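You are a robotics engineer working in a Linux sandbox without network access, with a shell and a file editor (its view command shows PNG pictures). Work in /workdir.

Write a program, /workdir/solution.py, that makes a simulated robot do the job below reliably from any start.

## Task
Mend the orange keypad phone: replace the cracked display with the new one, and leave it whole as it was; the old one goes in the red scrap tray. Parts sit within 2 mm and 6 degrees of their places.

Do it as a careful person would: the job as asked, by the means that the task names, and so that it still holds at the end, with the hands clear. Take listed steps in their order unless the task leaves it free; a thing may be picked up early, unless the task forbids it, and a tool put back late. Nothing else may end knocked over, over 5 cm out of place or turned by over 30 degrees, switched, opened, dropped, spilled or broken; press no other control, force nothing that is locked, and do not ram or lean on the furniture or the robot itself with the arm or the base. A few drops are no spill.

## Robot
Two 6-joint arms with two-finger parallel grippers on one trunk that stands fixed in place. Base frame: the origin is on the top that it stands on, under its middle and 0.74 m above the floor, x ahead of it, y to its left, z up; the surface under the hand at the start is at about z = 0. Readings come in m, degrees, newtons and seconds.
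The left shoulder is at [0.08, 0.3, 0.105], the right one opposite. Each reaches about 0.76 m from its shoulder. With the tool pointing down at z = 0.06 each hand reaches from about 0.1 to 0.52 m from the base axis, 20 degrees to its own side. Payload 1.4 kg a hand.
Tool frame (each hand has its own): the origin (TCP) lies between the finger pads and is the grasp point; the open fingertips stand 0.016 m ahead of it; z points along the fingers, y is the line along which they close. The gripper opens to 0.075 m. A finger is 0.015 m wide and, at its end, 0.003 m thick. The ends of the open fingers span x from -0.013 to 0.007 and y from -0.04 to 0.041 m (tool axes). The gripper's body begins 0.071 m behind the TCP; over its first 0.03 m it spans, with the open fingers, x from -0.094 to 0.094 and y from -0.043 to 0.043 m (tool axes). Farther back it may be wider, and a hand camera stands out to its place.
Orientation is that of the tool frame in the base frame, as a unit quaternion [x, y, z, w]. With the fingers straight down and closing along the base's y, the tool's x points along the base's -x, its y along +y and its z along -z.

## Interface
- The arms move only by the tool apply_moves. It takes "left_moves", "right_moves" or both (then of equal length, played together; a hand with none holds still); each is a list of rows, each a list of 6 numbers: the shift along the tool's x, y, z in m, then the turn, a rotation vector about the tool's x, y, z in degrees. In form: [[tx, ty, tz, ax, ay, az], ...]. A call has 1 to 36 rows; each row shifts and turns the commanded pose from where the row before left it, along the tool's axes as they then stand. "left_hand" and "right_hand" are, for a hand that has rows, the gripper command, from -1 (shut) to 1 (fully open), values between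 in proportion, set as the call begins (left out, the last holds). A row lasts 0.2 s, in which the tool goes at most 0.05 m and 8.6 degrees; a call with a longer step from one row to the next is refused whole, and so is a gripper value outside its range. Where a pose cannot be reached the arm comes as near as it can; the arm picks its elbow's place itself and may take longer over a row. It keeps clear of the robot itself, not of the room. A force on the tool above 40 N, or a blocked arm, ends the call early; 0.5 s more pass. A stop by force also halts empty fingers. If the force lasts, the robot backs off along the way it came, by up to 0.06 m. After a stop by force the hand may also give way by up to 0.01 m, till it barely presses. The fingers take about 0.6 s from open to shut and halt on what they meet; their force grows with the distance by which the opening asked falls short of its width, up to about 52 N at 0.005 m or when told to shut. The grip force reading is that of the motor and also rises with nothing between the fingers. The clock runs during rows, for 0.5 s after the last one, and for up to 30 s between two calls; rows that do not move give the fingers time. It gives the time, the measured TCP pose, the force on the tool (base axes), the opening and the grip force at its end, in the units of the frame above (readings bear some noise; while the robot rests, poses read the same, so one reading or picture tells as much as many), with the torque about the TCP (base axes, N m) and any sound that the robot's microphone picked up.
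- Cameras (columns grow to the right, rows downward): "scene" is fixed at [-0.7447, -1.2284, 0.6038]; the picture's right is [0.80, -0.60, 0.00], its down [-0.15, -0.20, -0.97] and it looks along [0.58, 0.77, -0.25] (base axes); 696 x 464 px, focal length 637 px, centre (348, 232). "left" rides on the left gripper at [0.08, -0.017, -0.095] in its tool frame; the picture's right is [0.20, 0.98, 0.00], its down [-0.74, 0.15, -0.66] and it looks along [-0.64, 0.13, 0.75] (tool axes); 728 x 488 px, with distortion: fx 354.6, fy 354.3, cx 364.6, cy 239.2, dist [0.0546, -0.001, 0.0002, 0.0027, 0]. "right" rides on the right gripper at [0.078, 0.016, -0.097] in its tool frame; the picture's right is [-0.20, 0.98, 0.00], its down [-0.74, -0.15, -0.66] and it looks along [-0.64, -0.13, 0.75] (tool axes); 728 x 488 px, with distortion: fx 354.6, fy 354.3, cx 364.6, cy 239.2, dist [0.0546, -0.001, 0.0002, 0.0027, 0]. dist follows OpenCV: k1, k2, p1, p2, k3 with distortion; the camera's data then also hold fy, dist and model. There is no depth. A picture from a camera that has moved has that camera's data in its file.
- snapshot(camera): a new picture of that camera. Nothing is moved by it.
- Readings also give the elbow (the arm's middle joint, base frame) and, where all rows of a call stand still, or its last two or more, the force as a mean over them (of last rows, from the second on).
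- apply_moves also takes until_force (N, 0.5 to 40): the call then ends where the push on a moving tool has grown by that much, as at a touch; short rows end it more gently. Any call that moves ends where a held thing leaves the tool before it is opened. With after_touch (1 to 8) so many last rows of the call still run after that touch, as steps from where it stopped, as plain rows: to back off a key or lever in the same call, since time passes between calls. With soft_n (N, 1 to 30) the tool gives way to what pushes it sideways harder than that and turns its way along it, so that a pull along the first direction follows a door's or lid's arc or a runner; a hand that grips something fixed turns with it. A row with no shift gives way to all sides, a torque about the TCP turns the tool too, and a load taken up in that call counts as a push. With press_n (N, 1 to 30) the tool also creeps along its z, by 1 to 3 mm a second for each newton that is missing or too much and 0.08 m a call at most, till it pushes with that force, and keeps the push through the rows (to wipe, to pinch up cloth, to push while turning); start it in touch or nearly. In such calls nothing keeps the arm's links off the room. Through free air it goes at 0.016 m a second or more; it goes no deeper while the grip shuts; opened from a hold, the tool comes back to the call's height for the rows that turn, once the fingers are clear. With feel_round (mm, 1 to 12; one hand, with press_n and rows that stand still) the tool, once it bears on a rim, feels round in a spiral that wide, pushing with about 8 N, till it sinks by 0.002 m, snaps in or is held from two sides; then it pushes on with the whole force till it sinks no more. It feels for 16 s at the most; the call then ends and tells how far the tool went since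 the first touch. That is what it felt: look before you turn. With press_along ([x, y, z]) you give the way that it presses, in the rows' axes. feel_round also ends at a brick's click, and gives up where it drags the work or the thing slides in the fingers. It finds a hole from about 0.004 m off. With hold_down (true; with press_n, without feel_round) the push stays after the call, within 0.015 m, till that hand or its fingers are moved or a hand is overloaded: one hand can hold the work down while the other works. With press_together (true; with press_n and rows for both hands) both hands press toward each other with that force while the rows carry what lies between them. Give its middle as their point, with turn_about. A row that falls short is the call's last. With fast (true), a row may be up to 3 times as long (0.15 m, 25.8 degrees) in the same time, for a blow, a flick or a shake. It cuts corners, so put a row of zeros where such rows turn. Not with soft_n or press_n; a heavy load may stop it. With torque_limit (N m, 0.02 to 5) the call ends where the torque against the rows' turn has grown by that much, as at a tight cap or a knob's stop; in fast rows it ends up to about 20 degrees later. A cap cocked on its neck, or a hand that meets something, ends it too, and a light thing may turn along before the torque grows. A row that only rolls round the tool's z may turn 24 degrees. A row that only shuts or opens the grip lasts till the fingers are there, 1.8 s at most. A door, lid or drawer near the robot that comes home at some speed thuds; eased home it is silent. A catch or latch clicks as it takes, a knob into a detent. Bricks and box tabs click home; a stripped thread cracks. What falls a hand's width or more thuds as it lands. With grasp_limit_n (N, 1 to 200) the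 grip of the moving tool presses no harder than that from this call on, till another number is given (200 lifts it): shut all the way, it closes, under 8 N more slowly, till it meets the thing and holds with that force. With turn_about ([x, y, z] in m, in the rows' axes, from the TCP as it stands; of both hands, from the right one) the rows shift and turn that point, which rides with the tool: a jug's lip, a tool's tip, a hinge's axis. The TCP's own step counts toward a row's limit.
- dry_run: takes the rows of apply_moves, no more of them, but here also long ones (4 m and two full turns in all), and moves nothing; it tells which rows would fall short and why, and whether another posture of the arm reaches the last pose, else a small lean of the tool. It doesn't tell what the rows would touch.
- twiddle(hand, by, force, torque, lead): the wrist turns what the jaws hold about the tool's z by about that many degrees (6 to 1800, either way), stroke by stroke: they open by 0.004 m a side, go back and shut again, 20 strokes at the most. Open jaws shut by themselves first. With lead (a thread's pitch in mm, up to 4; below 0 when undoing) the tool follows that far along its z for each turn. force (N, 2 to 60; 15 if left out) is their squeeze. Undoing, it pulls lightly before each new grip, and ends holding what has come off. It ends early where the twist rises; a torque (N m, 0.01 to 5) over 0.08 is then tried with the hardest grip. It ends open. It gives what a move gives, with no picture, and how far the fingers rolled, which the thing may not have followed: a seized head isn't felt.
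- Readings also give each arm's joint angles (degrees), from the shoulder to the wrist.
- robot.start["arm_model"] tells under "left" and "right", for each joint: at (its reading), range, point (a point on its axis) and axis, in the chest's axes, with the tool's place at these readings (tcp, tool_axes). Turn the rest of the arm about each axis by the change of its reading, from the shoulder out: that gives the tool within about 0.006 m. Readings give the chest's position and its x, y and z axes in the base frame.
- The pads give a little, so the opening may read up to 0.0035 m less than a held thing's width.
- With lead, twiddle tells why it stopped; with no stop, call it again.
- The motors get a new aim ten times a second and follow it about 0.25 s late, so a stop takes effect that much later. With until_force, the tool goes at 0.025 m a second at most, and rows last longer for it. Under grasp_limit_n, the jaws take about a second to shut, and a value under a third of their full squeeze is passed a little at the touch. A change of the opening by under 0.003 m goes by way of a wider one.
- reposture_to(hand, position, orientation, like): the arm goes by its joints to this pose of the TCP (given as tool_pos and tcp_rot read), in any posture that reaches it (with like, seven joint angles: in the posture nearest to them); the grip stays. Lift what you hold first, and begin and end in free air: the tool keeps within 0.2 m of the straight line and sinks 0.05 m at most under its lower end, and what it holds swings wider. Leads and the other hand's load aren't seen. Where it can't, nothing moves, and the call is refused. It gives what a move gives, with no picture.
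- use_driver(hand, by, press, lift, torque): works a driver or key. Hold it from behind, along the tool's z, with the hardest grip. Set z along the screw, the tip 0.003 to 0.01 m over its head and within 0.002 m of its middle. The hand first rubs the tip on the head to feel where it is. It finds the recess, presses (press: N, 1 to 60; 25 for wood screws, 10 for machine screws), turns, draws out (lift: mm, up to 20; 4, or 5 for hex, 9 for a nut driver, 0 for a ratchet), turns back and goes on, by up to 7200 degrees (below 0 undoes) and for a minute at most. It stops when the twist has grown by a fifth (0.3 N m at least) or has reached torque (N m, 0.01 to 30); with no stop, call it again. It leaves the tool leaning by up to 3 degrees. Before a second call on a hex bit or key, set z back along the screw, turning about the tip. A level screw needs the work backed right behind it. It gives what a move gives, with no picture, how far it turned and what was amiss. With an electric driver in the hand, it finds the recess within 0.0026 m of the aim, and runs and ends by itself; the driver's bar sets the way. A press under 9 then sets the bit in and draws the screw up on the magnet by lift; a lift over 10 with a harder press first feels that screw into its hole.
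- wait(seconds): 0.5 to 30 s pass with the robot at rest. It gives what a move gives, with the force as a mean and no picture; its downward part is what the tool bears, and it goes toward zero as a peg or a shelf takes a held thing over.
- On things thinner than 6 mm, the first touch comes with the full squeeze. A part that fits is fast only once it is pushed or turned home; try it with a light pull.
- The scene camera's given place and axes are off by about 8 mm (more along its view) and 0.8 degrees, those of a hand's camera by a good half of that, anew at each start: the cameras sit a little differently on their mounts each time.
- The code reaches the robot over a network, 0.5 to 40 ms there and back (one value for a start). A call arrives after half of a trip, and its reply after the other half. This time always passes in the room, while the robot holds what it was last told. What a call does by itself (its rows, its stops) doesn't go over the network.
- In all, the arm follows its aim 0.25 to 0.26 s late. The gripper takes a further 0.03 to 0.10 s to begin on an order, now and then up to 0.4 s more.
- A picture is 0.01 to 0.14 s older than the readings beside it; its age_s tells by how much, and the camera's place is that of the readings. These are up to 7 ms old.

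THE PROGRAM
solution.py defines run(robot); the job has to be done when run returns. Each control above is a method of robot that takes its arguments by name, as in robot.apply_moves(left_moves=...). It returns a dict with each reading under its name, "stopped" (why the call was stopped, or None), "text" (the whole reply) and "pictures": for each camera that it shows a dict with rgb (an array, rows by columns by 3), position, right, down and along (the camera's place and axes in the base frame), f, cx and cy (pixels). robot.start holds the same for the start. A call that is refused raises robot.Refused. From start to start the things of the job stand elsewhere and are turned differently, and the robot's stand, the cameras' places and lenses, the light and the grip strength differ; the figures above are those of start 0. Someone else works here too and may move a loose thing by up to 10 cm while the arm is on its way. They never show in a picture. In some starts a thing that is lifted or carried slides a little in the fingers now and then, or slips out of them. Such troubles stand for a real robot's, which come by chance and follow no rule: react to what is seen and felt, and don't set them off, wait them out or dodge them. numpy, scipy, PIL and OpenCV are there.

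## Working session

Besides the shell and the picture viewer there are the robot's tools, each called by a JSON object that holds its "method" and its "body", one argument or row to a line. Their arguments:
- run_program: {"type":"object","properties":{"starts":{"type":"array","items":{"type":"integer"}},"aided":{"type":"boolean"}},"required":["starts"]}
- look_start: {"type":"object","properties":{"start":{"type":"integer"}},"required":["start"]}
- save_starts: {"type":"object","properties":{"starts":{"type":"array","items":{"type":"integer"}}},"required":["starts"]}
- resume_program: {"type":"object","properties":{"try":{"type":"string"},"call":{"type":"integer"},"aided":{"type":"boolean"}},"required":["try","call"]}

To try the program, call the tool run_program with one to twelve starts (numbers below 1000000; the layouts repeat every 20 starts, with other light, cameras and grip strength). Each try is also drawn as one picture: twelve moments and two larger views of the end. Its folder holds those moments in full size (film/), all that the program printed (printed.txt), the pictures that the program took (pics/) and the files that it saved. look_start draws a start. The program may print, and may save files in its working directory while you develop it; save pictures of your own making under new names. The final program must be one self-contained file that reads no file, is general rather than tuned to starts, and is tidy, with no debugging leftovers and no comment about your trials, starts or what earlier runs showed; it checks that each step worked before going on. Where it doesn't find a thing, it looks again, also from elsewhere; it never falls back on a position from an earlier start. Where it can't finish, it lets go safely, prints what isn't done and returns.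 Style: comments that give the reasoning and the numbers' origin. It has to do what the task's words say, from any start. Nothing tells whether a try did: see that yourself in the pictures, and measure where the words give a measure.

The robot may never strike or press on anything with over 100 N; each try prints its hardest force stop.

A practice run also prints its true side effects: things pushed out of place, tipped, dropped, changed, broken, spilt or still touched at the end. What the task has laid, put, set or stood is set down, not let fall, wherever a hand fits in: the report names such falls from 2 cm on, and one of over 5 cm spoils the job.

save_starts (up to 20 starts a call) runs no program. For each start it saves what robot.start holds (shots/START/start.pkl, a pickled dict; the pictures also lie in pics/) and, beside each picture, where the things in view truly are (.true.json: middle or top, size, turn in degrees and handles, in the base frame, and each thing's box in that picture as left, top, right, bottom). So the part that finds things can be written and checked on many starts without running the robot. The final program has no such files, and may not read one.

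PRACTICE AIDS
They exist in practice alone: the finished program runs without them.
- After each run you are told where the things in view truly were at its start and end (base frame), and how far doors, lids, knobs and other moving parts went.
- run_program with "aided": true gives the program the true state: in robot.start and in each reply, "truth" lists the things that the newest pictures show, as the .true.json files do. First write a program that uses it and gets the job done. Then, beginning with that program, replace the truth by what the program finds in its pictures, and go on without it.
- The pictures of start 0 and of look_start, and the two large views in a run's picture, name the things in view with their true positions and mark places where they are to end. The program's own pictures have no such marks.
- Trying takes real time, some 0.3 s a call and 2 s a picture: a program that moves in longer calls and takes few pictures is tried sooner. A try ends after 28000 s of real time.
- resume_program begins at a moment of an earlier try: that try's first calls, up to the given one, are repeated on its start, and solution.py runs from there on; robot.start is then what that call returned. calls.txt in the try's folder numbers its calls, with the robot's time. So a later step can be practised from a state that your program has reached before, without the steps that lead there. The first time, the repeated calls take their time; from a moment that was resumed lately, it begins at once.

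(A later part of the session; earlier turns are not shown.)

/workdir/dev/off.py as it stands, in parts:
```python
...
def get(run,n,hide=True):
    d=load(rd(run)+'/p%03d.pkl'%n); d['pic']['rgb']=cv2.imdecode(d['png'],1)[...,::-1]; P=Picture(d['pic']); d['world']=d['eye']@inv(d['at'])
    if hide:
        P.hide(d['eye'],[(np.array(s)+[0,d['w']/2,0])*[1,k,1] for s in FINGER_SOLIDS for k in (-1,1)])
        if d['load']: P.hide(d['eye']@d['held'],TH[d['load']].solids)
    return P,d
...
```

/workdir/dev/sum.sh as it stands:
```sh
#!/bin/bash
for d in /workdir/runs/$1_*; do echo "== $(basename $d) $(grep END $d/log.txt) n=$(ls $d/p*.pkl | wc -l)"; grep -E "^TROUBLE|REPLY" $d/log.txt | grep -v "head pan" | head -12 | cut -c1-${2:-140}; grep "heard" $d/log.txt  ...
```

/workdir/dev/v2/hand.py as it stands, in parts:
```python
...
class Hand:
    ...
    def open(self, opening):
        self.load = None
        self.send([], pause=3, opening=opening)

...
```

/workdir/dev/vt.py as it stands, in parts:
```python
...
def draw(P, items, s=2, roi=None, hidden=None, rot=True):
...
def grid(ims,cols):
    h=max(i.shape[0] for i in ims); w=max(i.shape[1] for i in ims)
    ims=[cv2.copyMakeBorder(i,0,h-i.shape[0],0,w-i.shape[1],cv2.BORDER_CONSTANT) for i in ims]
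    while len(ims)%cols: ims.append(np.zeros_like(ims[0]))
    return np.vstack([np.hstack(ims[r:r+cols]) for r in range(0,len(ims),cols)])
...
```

{"method": "run_program", "body": {
  "starts": [104,207,309,410,513,615,716,817,919,1012,1118,1206]
}}

```text
start 104: the program ran to its end; ended at 309 s after 253 calls; force stops 0; side effects: none; picture: runs/030_start104/film.png
truly, at the start (base frame, m): new display middle [0.193, 0.126, 0.016], turned -80.0 degrees; white key mat middle [0.284, 0.238, 0.038], turned -90.0 degrees; green keypad phone body middle [0.308, 0.238, 0.031], turned -90.0 degrees; steel display retainer middle [0.329, 0.238, 0.037], turned -90.0 degrees; orange front cover middle [0.308, 0.238, 0.036], turned -90.0 degrees; cracked display middle [0.332, 0.238, 0.036], turned -90.0 degrees; scrap tray top [0.378, 0.088, 0.004], turned -90.0 degrees; stripped grey chassis middle [0.323, -0.302, 0.027], turned -90.0 degrees; keypad phone leaflet middle [0.54, 0.333, 0.133], turned -91.0 degrees; silver shield cover middle [0.379, -0.171, 0.013], turned -90.0 degrees; beige parts board middle [0.308, 0.398, 0.007], turned -90.0 degrees; phone rebuild leaflet middle [0.577, -0.302, 0.133], turned -90.0 degrees; round gold buzzer motor middle [0.309, -0.177, 0.016], turned -90.0 degrees; white parts board middle [0.323, -0.137, 0.007], turned -90.0 degrees; grey parts board middle [0.323, -0.467, 0.009], turned -90.0 degrees; teal logic board middle [0.363, -0.091, 0.016], turned -90.0 degrees
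truly, at the end (base frame, m): new display middle [0.332, 0.238, 0.036], turned -90.0 degrees; white key mat middle [0.284, 0.238, 0.038], turned -90.0 degrees; green keypad phone body middle [0.308, 0.238, 0.031], turned -90.0 degrees; steel display retainer middle [0.329, 0.238, 0.037], turned -90.0 degrees; orange front cover middle [0.308, 0.238, 0.036], turned -90.0 degrees; cracked display middle [0.379, 0.088, 0.006], turned -90.0 degrees; scrap tray top [0.378, 0.088, 0.004], turned -90.0 degrees; stripped grey chassis middle [0.323, -0.302, 0.027], turned -90.0 degrees; silver shield cover middle [0.379, -0.171, 0.013], turned -90.0 degrees; phone rebuild leaflet middle [0.577, -0.302, 0.133], turned -90.0 degrees; round gold buzzer motor middle [0.309, -0.177, 0.016], turned -90.0 degrees; beige parts board middle [0.308, 0.398, 0.007], turned -90.0 degrees; black spares board middle [0.193, 0.126, 0.007], turned -80.0 degrees; red scrap tray middle [0.378, 0.088, 0.01], turned -90.0 degrees; white parts board middle [0.323, -0.137, 0.007], turned -90.0 degrees; grey parts board middle [0.323, -0.467, 0.009], turned -90.0 degrees
Done: the phone has its new display, and the cracked one lies in the scrap tray.

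start 207: the program ran to its end; ended at 322 s after 252 calls; force stops 0; side effects: none; picture: runs/030_start207/film.png
truly, at the start (base frame, m): new display middle [0.198, 0.114, 0.016], turned -94.0 degrees; white key mat middle [0.284, 0.238, 0.038], turned -90.0 degrees; green keypad phone body middle [0.308, 0.238, 0.031], turned -90.0 degrees; orange front cover middle [0.308, 0.238, 0.036], turned -90.0 degrees; cracked display middle [0.332, 0.238, 0.036], turned -90.0 degrees; scrap tray top [0.378, 0.088, 0.004], turned -90.0 degrees; stripped grey chassis middle [0.323, -0.302, 0.027], turned -90.0 degrees; keypad phone leaflet middle [0.551, 0.3, 0.133], turned -94.0 degrees; silver shield cover middle [0.379, -0.171, 0.013], turned -90.0 degrees; beige parts board middle [0.308, 0.398, 0.007], turned -90.0 degrees; phone rebuild leaflet middle [0.577, -0.302, 0.133], turned -90.0 degrees; round gold buzzer motor middle [0.309, -0.177, 0.016], turned -90.0 degrees; white parts board middle [0.323, -0.137, 0.007], turned -90.0 degrees; grey parts board middle [0.323, -0.467, 0.009], turned -90.0 degrees; teal logic board middle [0.363, -0.091, 0.016], turned -90.0 degrees; red scrap tray middle [0.378, 0.088, 0.01], turned -90.0 degrees
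truly, at the end (base frame, m): new display middle [0.332, 0.238, 0.036], turned -90.0 degrees; white key mat middle [0.284, 0.238, 0.038], turned -90.0 degrees; green keypad phone body middle [0.308, 0.238, 0.031], turned -90.0 degrees; steel display retainer middle [0.329, 0.238, 0.037], turned -90.0 degrees; orange front cover middle [0.308, 0.238, 0.036], turned -90.0 degrees; cracked display middle [0.379, 0.086, 0.006], turned -90.0 degrees; scrap tray top [0.378, 0.088, 0.004], turned -90.0 degrees; stripped grey chassis middle [0.323, -0.302, 0.027], turned -90.0 degrees; silver shield cover middle [0.379, -0.171, 0.013], turned -90.0 degrees; phone rebuild leaflet middle [0.577, -0.302, 0.133], turned -90.0 degrees; round gold buzzer motor middle [0.309, -0.177, 0.016], turned -90.0 degrees; beige parts board middle [0.308, 0.398, 0.007], turned -90.0 degrees; red scrap tray middle [0.378, 0.088, 0.01], turned -90.0 degrees; black spares board middle [0.198, 0.114, 0.007], turned -94.0 degrees; white parts board middle [0.323, -0.137, 0.007], turned -90.0 degrees; grey parts board middle [0.323, -0.467, 0.009], turned -90.0 degrees
Done: the phone has its new display, and the cracked one lies in the scrap tray.

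start 309: the program ran to its end; ended at 284 s after 244 calls; force stops 0; side effects: none; picture: runs/030_start309/film.png
truly, at the start (base frame, m): new display middle [0.262, 0.059, 0.016], turned -115.0 degrees; white key mat middle [0.284, 0.238, 0.038], turned -90.0 degrees; green keypad phone body middle [0.308, 0.238, 0.031], turned -90.0 degrees; steel display retainer middle [0.329, 0.238, 0.037], turned -90.0 degrees; orange front cover middle [0.308, 0.238, 0.036], turned -90.0 degrees; cracked display middle [0.332, 0.238, 0.036], turned -90.0 degrees; scrap tray top [0.378, 0.088, 0.004], turned -90.0 degrees; stripped grey chassis middle [0.323, -0.302, 0.027], turned -90.0 degrees; keypad phone leaflet middle [0.56, 0.252, 0.133], turned -94.0 degrees; silver shield cover middle [0.379, -0.171, 0.013], turned -90.0 degrees; phone rebuild leaflet middle [0.577, -0.302, 0.133], turned -90.0 degrees; beige parts board middle [0.308, 0.398, 0.007], turned -90.0 degrees; white parts board middle [0.323, -0.137, 0.007], turned -90.0 degrees; square camera module middle [0.309, -0.129, 0.018], turned -90.0 degrees; grey parts board middle [0.323, -0.467, 0.009], turned -90.0 degrees; teal logic board middle [0.363, -0.091, 0.016], turned -90.0 degrees
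truly, at the end (base frame, m): new display middle [0.332, 0.238, 0.036], turned -90.0 degrees; white key mat middle [0.284, 0.238, 0.038], turned -89.0 degrees; green keypad phone body middle [0.308, 0.238, 0.031], turned -90.0 degrees; steel display retainer middle [0.329, 0.238, 0.037], turned -90.0 degrees; orange front cover middle [0.308, 0.238, 0.036], turned -90.0 degrees; cracked display middle [0.378, 0.087, 0.006], turned -90.0 degrees; scrap tray top [0.378, 0.088, 0.004], turned -90.0 degrees; stripped grey chassis middle [0.323, -0.302, 0.027], turned -90.0 degrees; silver shield cover middle [0.379, -0.171, 0.013], turned -90.0 degrees; phone rebuild leaflet middle [0.577, -0.302, 0.133], turned -90.0 degrees; beige parts board middle [0.308, 0.398, 0.007], turned -90.0 degrees; red scrap tray middle [0.378, 0.088, 0.01], turned -90.0 degrees; white parts board middle [0.323, -0.137, 0.007], turned -90.0 degrees; square camera module middle [0.309, -0.129, 0.018], turned -90.0 degrees; black spares board middle [0.262, 0.059, 0.007], turned -115.0 degrees; grey parts board middle [0.323, -0.467, 0.009], turned -90.0 degrees
Done: the phone has its new display, and the cracked one lies in the scrap tray.

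start 410: the program ran to its end; ended at 282 s after 242 calls; force stops 0; side effects: none; picture: runs/030_start410/film.png
truly, at the start (base frame, m): new display middle [0.186, 0.041, 0.016], turned -118.0 degrees; white key mat middle [0.234, 0.188, 0.038], turned -90.0 degrees; green keypad phone body middle [0.258, 0.188, 0.031], turned -90.0 degrees; orange front cover middle [0.258, 0.188, 0.036], turned -90.0 degrees; cracked display middle [0.282, 0.188, 0.036], turned -90.0 degrees; scrap tray top [0.328, 0.038, 0.004], turned -90.0 degrees; phone rebuild leaflet middle [0.527, -0.352, 0.133], turned -90.0 degrees; silver shield cover middle [0.329, -0.221, 0.013], turned -90.0 degrees; stripped grey chassis middle [0.273, -0.352, 0.027], turned -90.0 degrees; keypad phone leaflet middle [0.544, 0.206, 0.133], turned -96.0 degrees; beige parts board middle [0.258, 0.348, 0.007], turned -90.0 degrees; round gold buzzer motor middle [0.259, -0.227, 0.016], turned -90.0 degrees; teal logic board middle [0.313, -0.141, 0.016], turned -90.0 degrees; white parts board middle [0.273, -0.187, 0.007], turned -90.0 degrees; square camera module middle [0.259, -0.179, 0.018], turned -90.0 degrees; black ringer speaker middle [0.213, -0.209, 0.016], turned -90.0 degrees
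truly, at the end (base frame, m): new display middle [0.282, 0.188, 0.036], turned -90.0 degrees; white key mat middle [0.234, 0.188, 0.038], turned -90.0 degrees; green keypad phone body middle [0.258, 0.188, 0.031], turned -90.0 degrees; steel display retainer middle [0.279, 0.188, 0.037], turned -90.0 degrees; orange front cover middle [0.258, 0.188, 0.036], turned -90.0 degrees; cracked display middle [0.329, 0.038, 0.006], turned -90.0 degrees; scrap tray top [0.328, 0.038, 0.004], turned -90.0 degrees; phone rebuild leaflet middle [0.527, -0.352, 0.133], turned -90.0 degrees; silver shield cover middle [0.329, -0.221, 0.013], turned -90.0 degrees; stripped grey chassis middle [0.273, -0.352, 0.027], turned -90.0 degrees; round gold buzzer motor middle [0.259, -0.227, 0.016], turned -90.0 degrees; beige parts board middle [0.258, 0.348, 0.007], turned -90.0 degrees; black spares board middle [0.186, 0.041, 0.007], turned -118.0 degrees; teal logic board middle [0.313, -0.141, 0.016], turned -90.0 degrees; red scrap tray middle [0.328, 0.038, 0.01], turned -90.0 degrees; white parts board middle [0.273, -0.187, 0.007], turned -90.0 degrees
Done: the phone has its new display, and the cracked one lies in the scrap tray.

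start 513: the program ran to its end; ended at 289 s after 238 calls; force stops 0; side effects: none; picture: runs/030_start513/film.png
truly, at the start (base frame, m): new display middle [0.201, 0.046, 0.016], turned -85.0 degrees; white key mat middle [0.234, 0.188, 0.038], turned -90.0 degrees; green keypad phone body middle [0.258, 0.188, 0.031], turned -90.0 degrees; orange front cover middle [0.258, 0.188, 0.036], turned -90.0 degrees; cracked display middle [0.282, 0.188, 0.036], turned -90.0 degrees; keypad phone leaflet middle [0.511, 0.254, 0.133], turned -89.0 degrees; phone rebuild leaflet middle [0.527, -0.352, 0.133], turned -90.0 degrees; silver shield cover middle [0.329, -0.221, 0.013], turned -90.0 degrees; stripped grey chassis middle [0.273, -0.352, 0.027], turned -90.0 degrees; beige parts board middle [0.258, 0.348, 0.007], turned -90.0 degrees; round gold buzzer motor middle [0.259, -0.227, 0.016], turned -90.0 degrees; teal logic board middle [0.313, -0.141, 0.016], turned -90.0 degrees; white parts board middle [0.273, -0.187, 0.007], turned -90.0 degrees; grey parts board middle [0.273, -0.517, 0.009], turned -90.0 degrees; red scrap tray middle [0.328, 0.038, 0.01], turned -90.0 degrees; black spares board middle [0.201, 0.046, 0.007], turned -85.0 degrees
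truly, at the end (base frame, m): new display middle [0.282, 0.188, 0.036], turned -90.0 degrees; white key mat middle [0.234, 0.188, 0.038], turned -89.0 degrees; green keypad phone body middle [0.258, 0.188, 0.031], turned -90.0 degrees; steel display retainer middle [0.279, 0.188, 0.037], turned -90.0 degrees; orange front cover middle [0.258, 0.188, 0.036], turned -90.0 degrees; cracked display middle [0.33, 0.037, 0.006], turned -90.0 degrees; scrap tray top [0.328, 0.038, 0.004], turned -90.0 degrees; phone rebuild leaflet middle [0.527, -0.352, 0.133], turned -90.0 degrees; silver shield cover middle [0.329, -0.221, 0.013], turned -90.0 degrees; stripped grey chassis middle [0.273, -0.352, 0.027], turned -90.0 degrees; round gold buzzer motor middle [0.259, -0.227, 0.016], turned -90.0 degrees; black spares board middle [0.201, 0.046, 0.007], turned -85.0 degrees; beige parts board middle [0.258, 0.348, 0.007], turned -90.0 degrees; red scrap tray middle [0.328, 0.038, 0.01], turned -90.0 degrees; teal logic board middle [0.313, -0.141, 0.016], turned -90.0 degrees; white parts board middle [0.273, -0.187, 0.007], turned -90.0 degrees
Done: the phone has its new display, and the cracked one lies in the scrap tray.

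start 615: the program ran to its end; ended at 341 s after 281 calls; force stops 0; side effects: none; picture: runs/030_start615/film.png
truly, at the start (base frame, m): new display middle [0.225, 0.126, 0.016], turned -81.0 degrees; white key mat middle [0.284, 0.238, 0.038], turned -90.0 degrees; steel display retainer middle [0.329, 0.238, 0.037], turned -90.0 degrees; orange front cover middle [0.308, 0.238, 0.036], turned -90.0 degrees; cracked display middle [0.332, 0.238, 0.036], turned -90.0 degrees; scrap tray top [0.378, 0.088, 0.004], turned -90.0 degrees; stripped grey chassis middle [0.323, -0.302, 0.027], turned -90.0 degrees; silver shield cover middle [0.379, -0.171, 0.013], turned -90.0 degrees; beige parts board middle [0.308, 0.398, 0.007], turned -90.0 degrees; phone rebuild leaflet middle [0.577, -0.302, 0.133], turned -90.0 degrees; keypad phone leaflet middle [0.598, 0.22, 0.133], turned -84.0 degrees; white parts board middle [0.323, -0.137, 0.007], turned -90.0 degrees; square camera module middle [0.309, -0.129, 0.018], turned -90.0 degrees; black ringer speaker middle [0.263, -0.159, 0.016], turned -90.0 degrees; grey parts board middle [0.323, -0.467, 0.009], turned -90.0 degrees; teal logic board middle [0.363, -0.091, 0.016], turned -90.0 degrees
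truly, at the end (base frame, m): new display middle [0.332, 0.238, 0.036], turned -90.0 degrees; white key mat middle [0.284, 0.238, 0.038], turned -90.0 degrees; steel display retainer middle [0.329, 0.238, 0.037], turned -90.0 degrees; orange front cover middle [0.308, 0.238, 0.036], turned -90.0 degrees; cracked display middle [0.381, 0.088, 0.006], turned -90.0 degrees; scrap tray top [0.378, 0.088, 0.004], turned -90.0 degrees; stripped grey chassis middle [0.323, -0.302, 0.027], turned -90.0 degrees; silver shield cover middle [0.379, -0.171, 0.013], turned -90.0 degrees; phone rebuild leaflet middle [0.577, -0.302, 0.133], turned -90.0 degrees; black spares board middle [0.225, 0.126, 0.007], turned -81.0 degrees; beige parts board middle [0.308, 0.398, 0.007], turned -90.0 degrees; red scrap tray middle [0.378, 0.088, 0.01], turned -90.0 degrees; white parts board middle [0.323, -0.137, 0.007], turned -90.0 degrees; square camera module middle [0.309, -0.129, 0.018], turned -90.0 degrees; black ringer speaker middle [0.263, -0.159, 0.016], turned -90.0 degrees; grey parts board middle [0.323, -0.467, 0.009], turned -90.0 degrees
Done: the phone has its new display, and the cracked one lies in the scrap tray.

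start 716: the program ran to its end; ended at 283 s after 232 calls; force stops 0; side effects: none; picture: runs/030_start716/film.png
truly, at the start (base frame, m): new display middle [0.149, 0.057, 0.016], turned -120.0 degrees; white key mat middle [0.234, 0.188, 0.038], turned -90.0 degrees; orange front cover middle [0.258, 0.188, 0.036], turned -90.0 degrees; cracked display middle [0.282, 0.188, 0.036], turned -90.0 degrees; scrap tray top [0.328, 0.038, 0.004], turned -90.0 degrees; phone rebuild leaflet middle [0.527, -0.352, 0.133], turned -90.0 degrees; silver shield cover middle [0.329, -0.221, 0.013], turned -90.0 degrees; stripped grey chassis middle [0.273, -0.352, 0.027], turned -90.0 degrees; beige parts board middle [0.258, 0.348, 0.007], turned -90.0 degrees; teal logic board middle [0.313, -0.141, 0.016], turned -90.0 degrees; white parts board middle [0.273, -0.187, 0.007], turned -90.0 degrees; square camera module middle [0.259, -0.179, 0.018], turned -90.0 degrees; black ringer speaker middle [0.213, -0.209, 0.016], turned -90.0 degrees; keypad phone leaflet middle [0.568, 0.12, 0.133], turned -91.0 degrees; green port board middle [0.213, -0.145, 0.016], turned -90.0 degrees; grey parts board middle [0.273, -0.517, 0.009], turned -90.0 degrees
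truly, at the end (base frame, m): new display middle [0.282, 0.188, 0.036], turned -90.0 degrees; white key mat middle [0.234, 0.188, 0.038], turned -90.0 degrees; steel display retainer middle [0.279, 0.188, 0.037], turned -90.0 degrees; orange front cover middle [0.258, 0.188, 0.036], turned -90.0 degrees; cracked display middle [0.329, 0.037, 0.006], turned -90.0 degrees; scrap tray top [0.328, 0.038, 0.004], turned -90.0 degrees; phone rebuild leaflet middle [0.527, -0.352, 0.133], turned -90.0 degrees; silver shield cover middle [0.329, -0.221, 0.013], turned -90.0 degrees; stripped grey chassis middle [0.273, -0.352, 0.027], turned -90.0 degrees; beige parts board middle [0.258, 0.348, 0.007], turned -90.0 degrees; teal logic board middle [0.313, -0.141, 0.016], turned -90.0 degrees; red scrap tray middle [0.328, 0.038, 0.01], turned -90.0 degrees; black spares board middle [0.149, 0.057, 0.007], turned -120.0 degrees; white parts board middle [0.273, -0.187, 0.007], turned -90.0 degrees; square camera module middle [0.259, -0.179, 0.018], turned -90.0 degrees; black ringer speaker middle [0.213, -0.209, 0.016], turned -90.0 degrees
Done: the phone has its new display, and the cracked one lies in the scrap tray.

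start 817: the program ran to its end; ended at 327 s after 262 calls; force stops 0; side effects: none; picture: runs/030_start817/film.png
truly, at the start (base frame, m): new display middle [0.207, 0.083, 0.016], turned -88.0 degrees; white key mat middle [0.234, 0.288, 0.038], turned -90.0 degrees; green keypad phone body middle [0.258, 0.288, 0.031], turned -90.0 degrees; orange front cover middle [0.258, 0.288, 0.036], turned -90.0 degrees; cracked display middle [0.282, 0.288, 0.036], turned -90.0 degrees; scrap tray top [0.337, 0.185, 0.004], turned 117.0 degrees; phone rebuild leaflet middle [0.527, -0.252, 0.133], turned -90.0 degrees; keypad phone leaflet middle [0.548, 0.242, 0.133], turned -86.0 degrees; stripped grey chassis middle [0.273, -0.252, 0.027], turned -90.0 degrees; red scrap tray middle [0.337, 0.185, 0.01], turned 117.0 degrees; grey parts board middle [0.273, -0.417, 0.009], turned -90.0 degrees; beige parts board middle [0.258, 0.448, 0.007], turned -90.0 degrees; white parts board middle [0.273, -0.087, 0.007], turned -90.0 degrees; square camera module middle [0.259, -0.079, 0.018], turned -90.0 degrees; teal logic board middle [0.313, -0.041, 0.016], turned -90.0 degrees; black ringer speaker middle [0.213, -0.109, 0.016], turned -90.0 degrees
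truly, at the end (base frame, m): new display middle [0.282, 0.288, 0.036], turned -90.0 degrees; white key mat middle [0.234, 0.288, 0.038], turned -89.0 degrees; green keypad phone body middle [0.258, 0.288, 0.031], turned -90.0 degrees; steel display retainer middle [0.279, 0.288, 0.037], turned -90.0 degrees; orange front cover middle [0.258, 0.288, 0.036], turned -90.0 degrees; cracked display middle [0.337, 0.187, 0.006], turned -90.0 degrees; scrap tray top [0.337, 0.185, 0.004], turned 117.0 degrees; phone rebuild leaflet middle [0.527, -0.252, 0.133], turned -90.0 degrees; stripped grey chassis middle [0.273, -0.252, 0.027], turned -90.0 degrees; red scrap tray middle [0.337, 0.185, 0.01], turned 117.0 degrees; beige parts board middle [0.258, 0.448, 0.007], turned -90.0 degrees; grey parts board middle [0.273, -0.417, 0.009], turned -90.0 degrees; black spares board middle [0.207, 0.083, 0.007], turned -88.0 degrees; white parts board middle [0.273, -0.087, 0.007], turned -90.0 degrees; square camera module middle [0.259, -0.079, 0.018], turned -90.0 degrees; teal logic board middle [0.313, -0.041, 0.016], turned -90.0 degrees
Done: the phone has its new display, and the cracked one lies in the scrap tray.

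start 919: the program ran to its end; ended at 301 s after 239 calls; force stops 0; side effects: none; picture: runs/030_start919/film.png
truly, at the start (base frame, m): new display middle [0.199, 0.172, 0.016], turned -95.0 degrees; white key mat middle [0.234, 0.288, 0.038], turned -90.0 degrees; green keypad phone body middle [0.258, 0.288, 0.031], turned -90.0 degrees; orange front cover middle [0.258, 0.288, 0.036], turned -90.0 degrees; cracked display middle [0.282, 0.288, 0.036], turned -90.0 degrees; scrap tray top [0.323, 0.182, 0.004], turned -71.0 degrees; phone rebuild leaflet middle [0.527, -0.252, 0.133], turned -90.0 degrees; keypad phone leaflet middle [0.523, 0.228, 0.133], turned -91.0 degrees; stripped grey chassis middle [0.273, -0.252, 0.027], turned -90.0 degrees; red scrap tray middle [0.323, 0.182, 0.01], turned -71.0 degrees; grey parts board middle [0.273, -0.417, 0.009], turned -90.0 degrees; silver shield cover middle [0.329, -0.121, 0.013], turned -90.0 degrees; beige parts board middle [0.258, 0.448, 0.007], turned -90.0 degrees; round gold buzzer motor middle [0.259, -0.127, 0.016], turned -90.0 degrees; black spares board middle [0.199, 0.172, 0.007], turned -95.0 degrees; white parts board middle [0.273, -0.087, 0.007], turned -90.0 degrees
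truly, at the end (base frame, m): new display middle [0.282, 0.288, 0.036], turned -90.0 degrees; white key mat middle [0.234, 0.288, 0.038], turned -90.0 degrees; green keypad phone body middle [0.258, 0.288, 0.031], turned -90.0 degrees; steel display retainer middle [0.279, 0.288, 0.037], turned -90.0 degrees; orange front cover middle [0.258, 0.288, 0.036], turned -90.0 degrees; cracked display middle [0.323, 0.183, 0.006], turned -90.0 degrees; scrap tray top [0.323, 0.182, 0.004], turned -71.0 degrees; phone rebuild leaflet middle [0.527, -0.252, 0.133], turned -90.0 degrees; stripped grey chassis middle [0.273, -0.252, 0.027], turned -90.0 degrees; red scrap tray middle [0.323, 0.182, 0.01], turned -71.0 degrees; black spares board middle [0.199, 0.172, 0.007], turned -95.0 degrees; beige parts board middle [0.258, 0.448, 0.007], turned -90.0 degrees; grey parts board middle [0.273, -0.417, 0.009], turned -90.0 degrees; silver shield cover middle [0.329, -0.121, 0.013], turned -90.0 degrees; round gold buzzer motor middle [0.259, -0.127, 0.016], turned -90.0 degrees; keypad phone leaflet middle [0.523, 0.228, 0.133], turned -91.0 degrees
Done: the phone has its new display, and the cracked one lies in the scrap tray.

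start 1012: the program ran to its end; ended at 438 s after 254 calls; force stops 0; side effects: none; picture: runs/030_start1012/film.png
truly, at the start (base frame, m): new display middle [0.257, 0.083, 0.016], turned -63.0 degrees; white key mat middle [0.284, 0.188, 0.038], turned -90.0 degrees; green keypad phone body middle [0.308, 0.188, 0.031], turned -90.0 degrees; orange front cover middle [0.308, 0.188, 0.036], turned -90.0 degrees; cracked display middle [0.332, 0.188, 0.036], turned -90.0 degrees; scrap tray top [0.378, 0.038, 0.004], turned -90.0 degrees; stripped grey chassis middle [0.323, -0.352, 0.027], turned -90.0 degrees; silver shield cover middle [0.379, -0.221, 0.013], turned -90.0 degrees; beige parts board middle [0.308, 0.348, 0.007], turned -90.0 degrees; round gold buzzer motor middle [0.309, -0.227, 0.016], turned -90.0 degrees; white parts board middle [0.323, -0.187, 0.007], turned -90.0 degrees; phone rebuild leaflet middle [0.577, -0.352, 0.133], turned -90.0 degrees; teal logic board middle [0.363, -0.141, 0.016], turned -90.0 degrees; keypad phone leaflet middle [0.589, 0.188, 0.133], turned -93.0 degrees; green port board middle [0.263, -0.145, 0.016], turned -90.0 degrees; grey parts board middle [0.323, -0.517, 0.009], turned -90.0 degrees
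truly, at the end (base frame, m): new display middle [0.257, 0.083, 0.016], turned -63.0 degrees; white key mat middle [0.285, 0.141, 0.011], turned 84.0 degrees; green keypad phone body middle [0.308, 0.188, 0.031], turned -90.0 degrees; steel display retainer middle [0.329, 0.188, 0.037], turned -90.0 degrees; orange front cover middle [0.287, 0.405, 0.011], turned -90.0 degrees; scrap tray top [0.378, 0.038, 0.004], turned -90.0 degrees; stripped grey chassis middle [0.323, -0.352, 0.027], turned -90.0 degrees; silver shield cover middle [0.379, -0.221, 0.013], turned -90.0 degrees; round gold buzzer motor middle [0.309, -0.227, 0.016], turned -90.0 degrees; white parts board middle [0.323, -0.187, 0.007], turned -90.0 degrees; phone rebuild leaflet middle [0.577, -0.352, 0.133], turned -90.0 degrees; teal logic board middle [0.363, -0.141, 0.016], turned -90.0 degrees; black ringer speaker middle [0.263, -0.209, 0.016], turned -90.0 degrees; green port board middle [0.263, -0.145, 0.016], turned -90.0 degrees; black spares board middle [0.257, 0.083, 0.007], turned -63.0 degrees; grey parts board middle [0.323, -0.517, 0.009], turned -90.0 degrees
the fingers shut to 30 mm, not on the key mat; trying again
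cannot find the key mat; trying again
cannot find the key mat; trying again
cannot find the key mat; trying again
cannot find the key mat; trying again
cannot find the key mat; trying again
cannot find the key mat; trying again
cannot find the key mat; trying again
Not done: key mat to the parts board, retainer to the parts board, cracked display to the scrap tray, new display to the orange phone, retainer to the orange phone, key mat to the orange phone, front cover to the orange phone

start 1118: the program ran to its end; ended at 305 s after 237 calls; force stops 0; side effects: none; picture: runs/030_start1118/film.png
truly, at the start (base frame, m): new display middle [0.188, 0.247, 0.016], turned -98.0 degrees; white key mat middle [0.284, 0.338, 0.038], turned -90.0 degrees; green keypad phone body middle [0.308, 0.338, 0.031], turned -90.0 degrees; steel display retainer middle [0.329, 0.338, 0.037], turned -90.0 degrees; orange front cover middle [0.308, 0.338, 0.036], turned -90.0 degrees; cracked display middle [0.332, 0.338, 0.036], turned -90.0 degrees; scrap tray top [0.363, 0.241, 0.004], turned -179.0 degrees; red scrap tray middle [0.363, 0.241, 0.01], turned -179.0 degrees; keypad phone leaflet middle [0.552, 0.306, 0.133], turned -94.0 degrees; stripped grey chassis middle [0.323, -0.202, 0.027], turned -90.0 degrees; grey parts board middle [0.323, -0.367, 0.009], turned -90.0 degrees; slim black battery middle [0.247, -0.367, 0.017], turned 0.0 degrees; phone rebuild leaflet middle [0.577, -0.202, 0.133], turned -90.0 degrees; black spares board middle [0.188, 0.247, 0.007], turned -98.0 degrees; beige parts board middle [0.308, 0.498, 0.007], turned -90.0 degrees; silver shield cover middle [0.379, -0.071, 0.013], turned -90.0 degrees
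truly, at the end (base frame, m): new display middle [0.332, 0.338, 0.036], turned -90.0 degrees; white key mat middle [0.284, 0.338, 0.038], turned -90.0 degrees; green keypad phone body middle [0.308, 0.338, 0.031], turned -90.0 degrees; steel display retainer middle [0.329, 0.338, 0.037], turned -90.0 degrees; orange front cover middle [0.308, 0.338, 0.036], turned -90.0 degrees; cracked display middle [0.363, 0.241, 0.006], turned -90.0 degrees; scrap tray top [0.363, 0.241, 0.004], turned -179.0 degrees; stripped grey chassis middle [0.323, -0.202, 0.027], turned -90.0 degrees; red scrap tray middle [0.363, 0.241, 0.01], turned -179.0 degrees; grey parts board middle [0.323, -0.367, 0.009], turned -90.0 degrees; black spares board middle [0.188, 0.247, 0.007], turned -98.0 degrees; beige parts board middle [0.308, 0.498, 0.007], turned -90.0 degrees; slim black battery middle [0.247, -0.367, 0.017], turned 0.0 degrees; phone rebuild leaflet middle [0.577, -0.202, 0.133], turned -90.0 degrees; keypad phone leaflet middle [0.552, 0.306, 0.133], turned -94.0 degrees; silver shield cover middle [0.379, -0.071, 0.013], turned -90.0 degrees
Done: the phone has its new display, and the cracked one lies in the scrap tray.

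start 1206: the program ran to its end; ended at 318 s after 261 calls; force stops 0; side effects: none; picture: runs/030_start1206/film.png
truly, at the start (base frame, m): new display middle [0.248, 0.011, 0.016], turned -69.0 degrees; white key mat middle [0.284, 0.188, 0.038], turned -90.0 degrees; green keypad phone body middle [0.308, 0.188, 0.031], turned -90.0 degrees; steel display retainer middle [0.329, 0.188, 0.037], turned -90.0 degrees; orange front cover middle [0.308, 0.188, 0.036], turned -90.0 degrees; cracked display middle [0.332, 0.188, 0.036], turned -90.0 degrees; scrap tray top [0.378, 0.038, 0.004], turned -90.0 degrees; silver shield cover middle [0.379, -0.221, 0.013], turned -90.0 degrees; stripped grey chassis middle [0.323, -0.352, 0.027], turned -90.0 degrees; beige parts board middle [0.308, 0.348, 0.007], turned -90.0 degrees; round gold buzzer motor middle [0.309, -0.227, 0.016], turned -90.0 degrees; white parts board middle [0.323, -0.187, 0.007], turned -90.0 degrees; square camera module middle [0.309, -0.179, 0.018], turned -90.0 degrees; phone rebuild leaflet middle [0.577, -0.352, 0.133], turned -90.0 degrees; teal logic board middle [0.363, -0.141, 0.016], turned -90.0 degrees; black ringer speaker middle [0.263, -0.209, 0.016], turned -90.0 degrees
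truly, at the end (base frame, m): new display middle [0.332, 0.188, 0.036], turned -90.0 degrees; white key mat middle [0.284, 0.188, 0.038], turned -90.0 degrees; green keypad phone body middle [0.308, 0.188, 0.031], turned -90.0 degrees; steel display retainer middle [0.329, 0.188, 0.037], turned -90.0 degrees; orange front cover middle [0.308, 0.188, 0.036], turned -90.0 degrees; cracked display middle [0.381, 0.035, 0.006], turned -90.0 degrees; scrap tray top [0.378, 0.038, 0.004], turned -90.0 degrees; stripped grey chassis middle [0.323, -0.352, 0.027], turned -90.0 degrees; silver shield cover middle [0.379, -0.221, 0.013], turned -90.0 degrees; round gold buzzer motor middle [0.309, -0.227, 0.016], turned -90.0 degrees; white parts board middle [0.323, -0.187, 0.007], turned -90.0 degrees; square camera module middle [0.309, -0.179, 0.018], turned -90.0 degrees; phone rebuild leaflet middle [0.577, -0.352, 0.133], turned -90.0 degrees; teal logic board middle [0.363, -0.141, 0.016], turned -90.0 degrees; beige parts board middle [0.308, 0.348, 0.007], turned -90.0 degrees; black ringer speaker middle [0.263, -0.209, 0.016], turned -90.0 degrees
Done: the phone has its new display, and the cracked one lies in the scrap tray.
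```

```bash
cd /workdir; grep -B9 -A6 "TROUBLE the fingers shut to 30" runs/030_start1012/log.txt | cut -c1-180; grep -n -B6 -A5 " -1.0 .* 0.03[01]" runs/030_start1012/moves.txt | cut -c1-130; dev/sum.sh 030 | cut -c1-200 | grep -v "cannot find"
```

```text
  p7 held 0.87/0.73 [ 0.  -0.1 -2.  -0.  -0.3 -0.2]
  p7 measure parts board 1.00/0.73 guess [ -5.3 164.7   2.6  -0.2] [ 11.7 166.    0.8   0.8  -0.1   0. ] hand [-25.3  20.7  49.6  -0.7   0.3   0.1]
let_go t=42 real=88 c32
  p8 measure front cover 0.93/0.93 guess [ -5.7 222.6   6.4   0.1] [ -6.5 222.6   6.6   0.7   0.5  -0. ] hand [ 0.5  1.3 43.8 -0.6 -0.1  0.2]
bring t=49 real=100 c39 key mat parts board
  p9 measure key mat 1.00/0.68 guess [-29.    2.3  35.9  -0.1] [-24.3   0.4  35.2  -0.   -0.4  -0.4] hand [-3.7  5.2 15.2  0.1  0.5  0.2]
  p9 phone 0.85/0.56 rest [ 0.1 -0.2 -0.3 -0.2  0.   0.1]
pick t=53 real=108 c42 key mat
  p10 measure key mat 0.99/0.63 guess [-24.   -0.1  35.2  -0.1] [-23.7   0.5  34.8  -0.3  -0.7  -0. ] hand [-0.4 -0.4  1.1  0.4  0.5 -0.2]
TROUBLE the fingers shut to 30 mm, not on the key mat | t 65.1 stopped None heard None hand [-23.7  -0.2  37.3   0.1  -0.5  -0.1]
free_hand t=65 real=125 c54
bring t=68 real=129 c56 key mat parts board
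  p11 measure key mat 0.43/0.28 guess [-23.7   0.5  34.8  -0. ] None hand None
  p12 measure key mat 0.45/0.31 guess [-33.8   2.7  37.  176.7] None hand None
  p12 measure key mat 0.48/0.33 guess [-34.    0.1  37.    0.7] None hand None
  p12 measure key mat 0.56/0.38 guess [ -27.2    0.8   37.  -175.3] None hand None
29-47 58.1 2 None [0.2839, 0.1934, 0.0556] [-0.2, 0.6, 0.4] 0.0475 0.0 
30-48 59.0 2 None [0.283, 0.1941, 0.0541] [-0.1, -1.0, 1.0] 0.0475 0.1 
31-49 60.0 2 None [0.283, 0.1941, 0.0542] [0.0, 0.0, -0.3] 0.0475 0.2 
32-50 60.9 2 None [0.2825, 0.1943, 0.0544] [-0.6, 0.9, 0.7] 0.0475 0.1 
33-51 61.8 2 None [0.2825, 0.1943, 0.0545] [-0.7, -0.1, 0.0] 0.0475 0.1 
34-52 62.7 2 None [0.2834, 0.1941, 0.0551] [-0.3, -0.2, -0.8] 0.0475 0.0 
35:54 65.1 6 -1.0 [0.2837, 0.1938, 0.0564] [-0.7, -0.2, 0.4] 0.0304 53.1 
36-55 66.8 3 0.05066666666666664 [0.2835, 0.1947, 0.0567] [-0.5, 0.9, 0.2] 0.0398 0.0 
37-56 67.7 2 None [0.2835, 0.1949, 0.0655] [-0.5, -0.4, -1.3] 0.0398 0.0 
38-57 69.0 3 1.0 [0.2841, 0.1949, 0.0672] [-0.5, 1.3, 0.3] 0.0749 0.2 
39-59 70.1 2 None [0.2834, 0.1952, 0.0683] [2.5, -0.8, -0.1] 0.0749 0.1 
40-62 71.9 3 None [0.2855, 0.1957, 0.1315] [-4.5, 1.9, -2.3] 0.0749 0.1 
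== 030_start1012 END t=438 real=723 n=73
TROUBLE the fingers shut to 30 mm, not on the key mat | t 65.1 stopped None heard None hand [-23.7  -0.2  37.3   0.1  -0.5  -0.1]

== 030_start104 END t=308 real=530 n=51
dis 0.33/0.55 dis 0.32/0.09f ret 0.34/0.17 ret 0.18/-0.03f mat 0.17/1.54 mat 0.35/1.30f cov 0.57/0.72 cov 0.34/0.30f 
== 030_start1118 END t=305 real=573 n=54
dis 0.42/0.36 dis 0.34/0.08f ret 0.16/0.29 ret 0.37/-0.09f mat 0.60/0.76 mat 0.25/0.27f cov 0.61/0.59 cov 0.57/0.42f 
== 030_start1206 END t=318 real=531 n=52
dis 0.36/0.23 dis 0.39/-0.00f ret 0.22/0.17 ret 0.47/-0.04f mat 0.53/0.00 mat 0.34/0.08f cov 0.48/0.36 cov 0.49/0.28f 
== 030_start207 END t=322 real=567 n=54
dis 0.38/1.35 dis 0.29/0.58f ret 0.23/-0.03 ret 0.16/0.11f mat 0.30/1.75 mat 0.50/0.95 mat 0.11/0.27f cov 0.42/0.44 cov 0.32/0.11f 
== 030_start309 END t=284 real=495 n=49
dis 0.51/-0.08 dis 0.55/-0.27f ret 0.97/-0.87 ret 0.90/-0.80f mat 0.22/1.04 mat 0.33/0.09f cov 0.26/0.57 cov 0.33/0.37f 
== 030_start410 END t=282 real=507 n=50
dis 0.58/1.49 dis 0.17/0.96f ret 0.29/-0.05 ret 0.13/0.02f mat 0.35/0.86 mat 0.29/0.18f cov 0.41/0.63 cov 0.40/0.11f 
== 030_start513 END t=289 real=515 n=50
dis 0.46/1.36 dis 0.17/0.84f ret 0.32/-0.08 ret 0.17/-0.00f mat 0.26/0.54 mat 0.30/-0.08f cov 0.20/0.44 cov 0.17/0.17f 
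== 030_start615 END t=341 real=609 n=57
dis 0.34/1.06 dis 0.23/0.22f ret 0.94/3.77 ret 0.03/-0.09f mat 0.35/1.56 mat 0.88/1.60f mat 0.30/0.40 mat 0.28/0.16f cov 0.53/0.56 cov 0.53/0.40f 
== 030_start716 END t=283 real=497 n=49
dis 0.30/0.73 dis 0.33/0.32f ret 0.30/0.02 ret 0.18/0.01f mat 0.35/0.33 mat 0.28/0.15f cov 0.53/0.88 cov 0.55/0.29f 
== 030_start817 END t=327 real=567 n=54
dis 0.40/0.14 dis 0.43/-0.12f ret 0.25/-0.21 ret 0.07/-0.17f mat 0.19/0.87 mat 0.39/0.21f cov 0.33/0.05 cov 0.27/0.03f 
== 030_start919 END t=301 real=568 n=53
dis 0.22/0.80 dis 0.22/0.44f ret 0.07/0.37 ret 0.08/0.11f mat 0.10/1.33 mat 0.19/0.27f cov 0.23/0.52 cov 0.19/0.25f 
```

```bash
cd /workdir; grep -n "" runs/030_start1012/moves.txt | sed -n 24,35p | cut -c1-110; cat > /tmp/a.py <<'E'
exec(open('/workdir/dev/off.py').read())
ims=[]
for r,n in (('030_start1012',10),('030_start1012',11),('030_start1012',12),('029_start3',16)):
    P,d=get(r,n); ims.append(draw(P,[],2,(200,120,560,360)))
cv2.imwrite('/workdir/v/m.jpg',grid(ims,2),[1,88])
E
python3 /tmp/a.py
```

```text
24:38 48.6 2 None [0.2902, 0.3998, 0.0689] [0.8, 0.4, 0.3] 0.0746 0.1 
25:41 52.8 15 None [0.2797, 0.1984, 0.0695] [-0.7, -0.3, 0.9] 0.0746 0.1 
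26:43 54.7 3 0.2533333333333334 [0.2794, 0.1979, 0.0695] [-0.4, 0.4, 0.1] 0.0475 0.1 
27:45 56.1 4 None [0.284, 0.1948, 0.0693] [-0.6, -0.1, 0.4] 0.0475 0.0 
28:46 57.2 3 None [0.2833, 0.1933, 0.0562] [0.2, 0.0, 0.9] 0.0475 0.0 
29:47 58.1 2 None [0.2839, 0.1934, 0.0556] [-0.2, 0.6, 0.4] 0.0475 0.0 
30:48 59.0 2 None [0.283, 0.1941, 0.0541] [-0.1, -1.0, 1.0] 0.0475 0.1 
31:49 60.0 2 None [0.283, 0.1941, 0.0542] [0.0, 0.0, -0.3] 0.0475 0.2 
32:50 60.9 2 None [0.2825, 0.1943, 0.0544] [-0.6, 0.9, 0.7] 0.0475 0.1 
33:51 61.8 2 None [0.2825, 0.1943, 0.0545] [-0.7, -0.1, 0.0] 0.0475 0.1 
34:52 62.7 2 None [0.2834, 0.1941, 0.0551] [-0.3, -0.2, -0.8] 0.0475 0.0 
35:54 65.1 6 -1.0 [0.2837, 0.1938, 0.0564] [-0.7, -0.2, 0.4] 0.0304 53.1 Traceback (most recent call last):
  File "/tmp/a.py", line 5, in <module>
    cv2.imwrite('/workdir/v/m.jpg',grid(ims,2),[1,88])
                                   ~~~~^^^^^^^
  File "<string>", line 56, in grid
  File "<string>", line 56, in <genexpr>
AttributeError: 'NoneType' object has no attribute 'shape'
```

View /workdir/v/m.jpg

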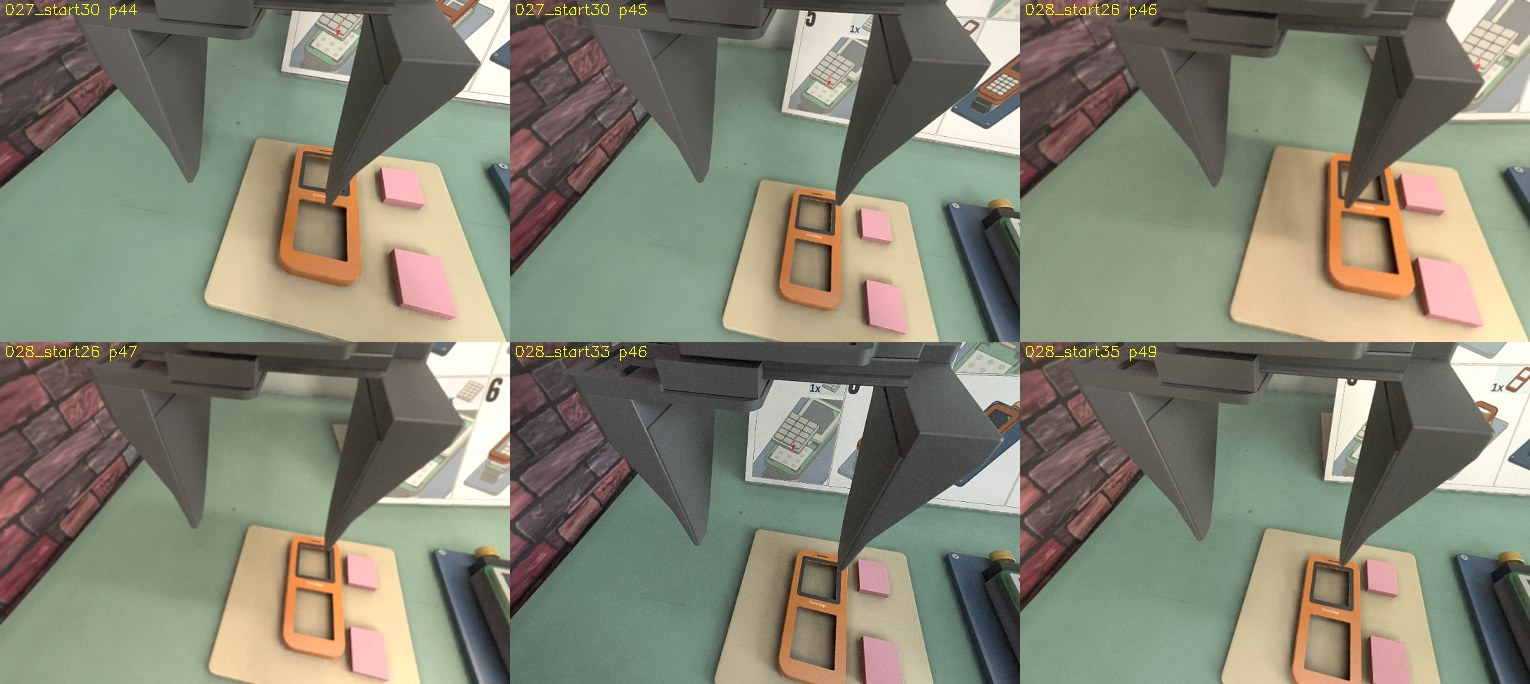

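```bash
cd /workdir; cat > /tmp/a.py <<'E'
exec(open('/workdir/dev/off.py').read())
ims=[]
for r,n in (('030_start1012',10),('030_start1012',11),('030_start1012',12),('029_start3',16)):
    P,d=get(r,n); ims.append(draw(P,[],2,(170,530,70,310)))
cv2.imwrite('/workdir/v/m2.jpg',grid(ims,2),[1,88])
E
python3 /tmp/a.py
```

```text
(no output)
```

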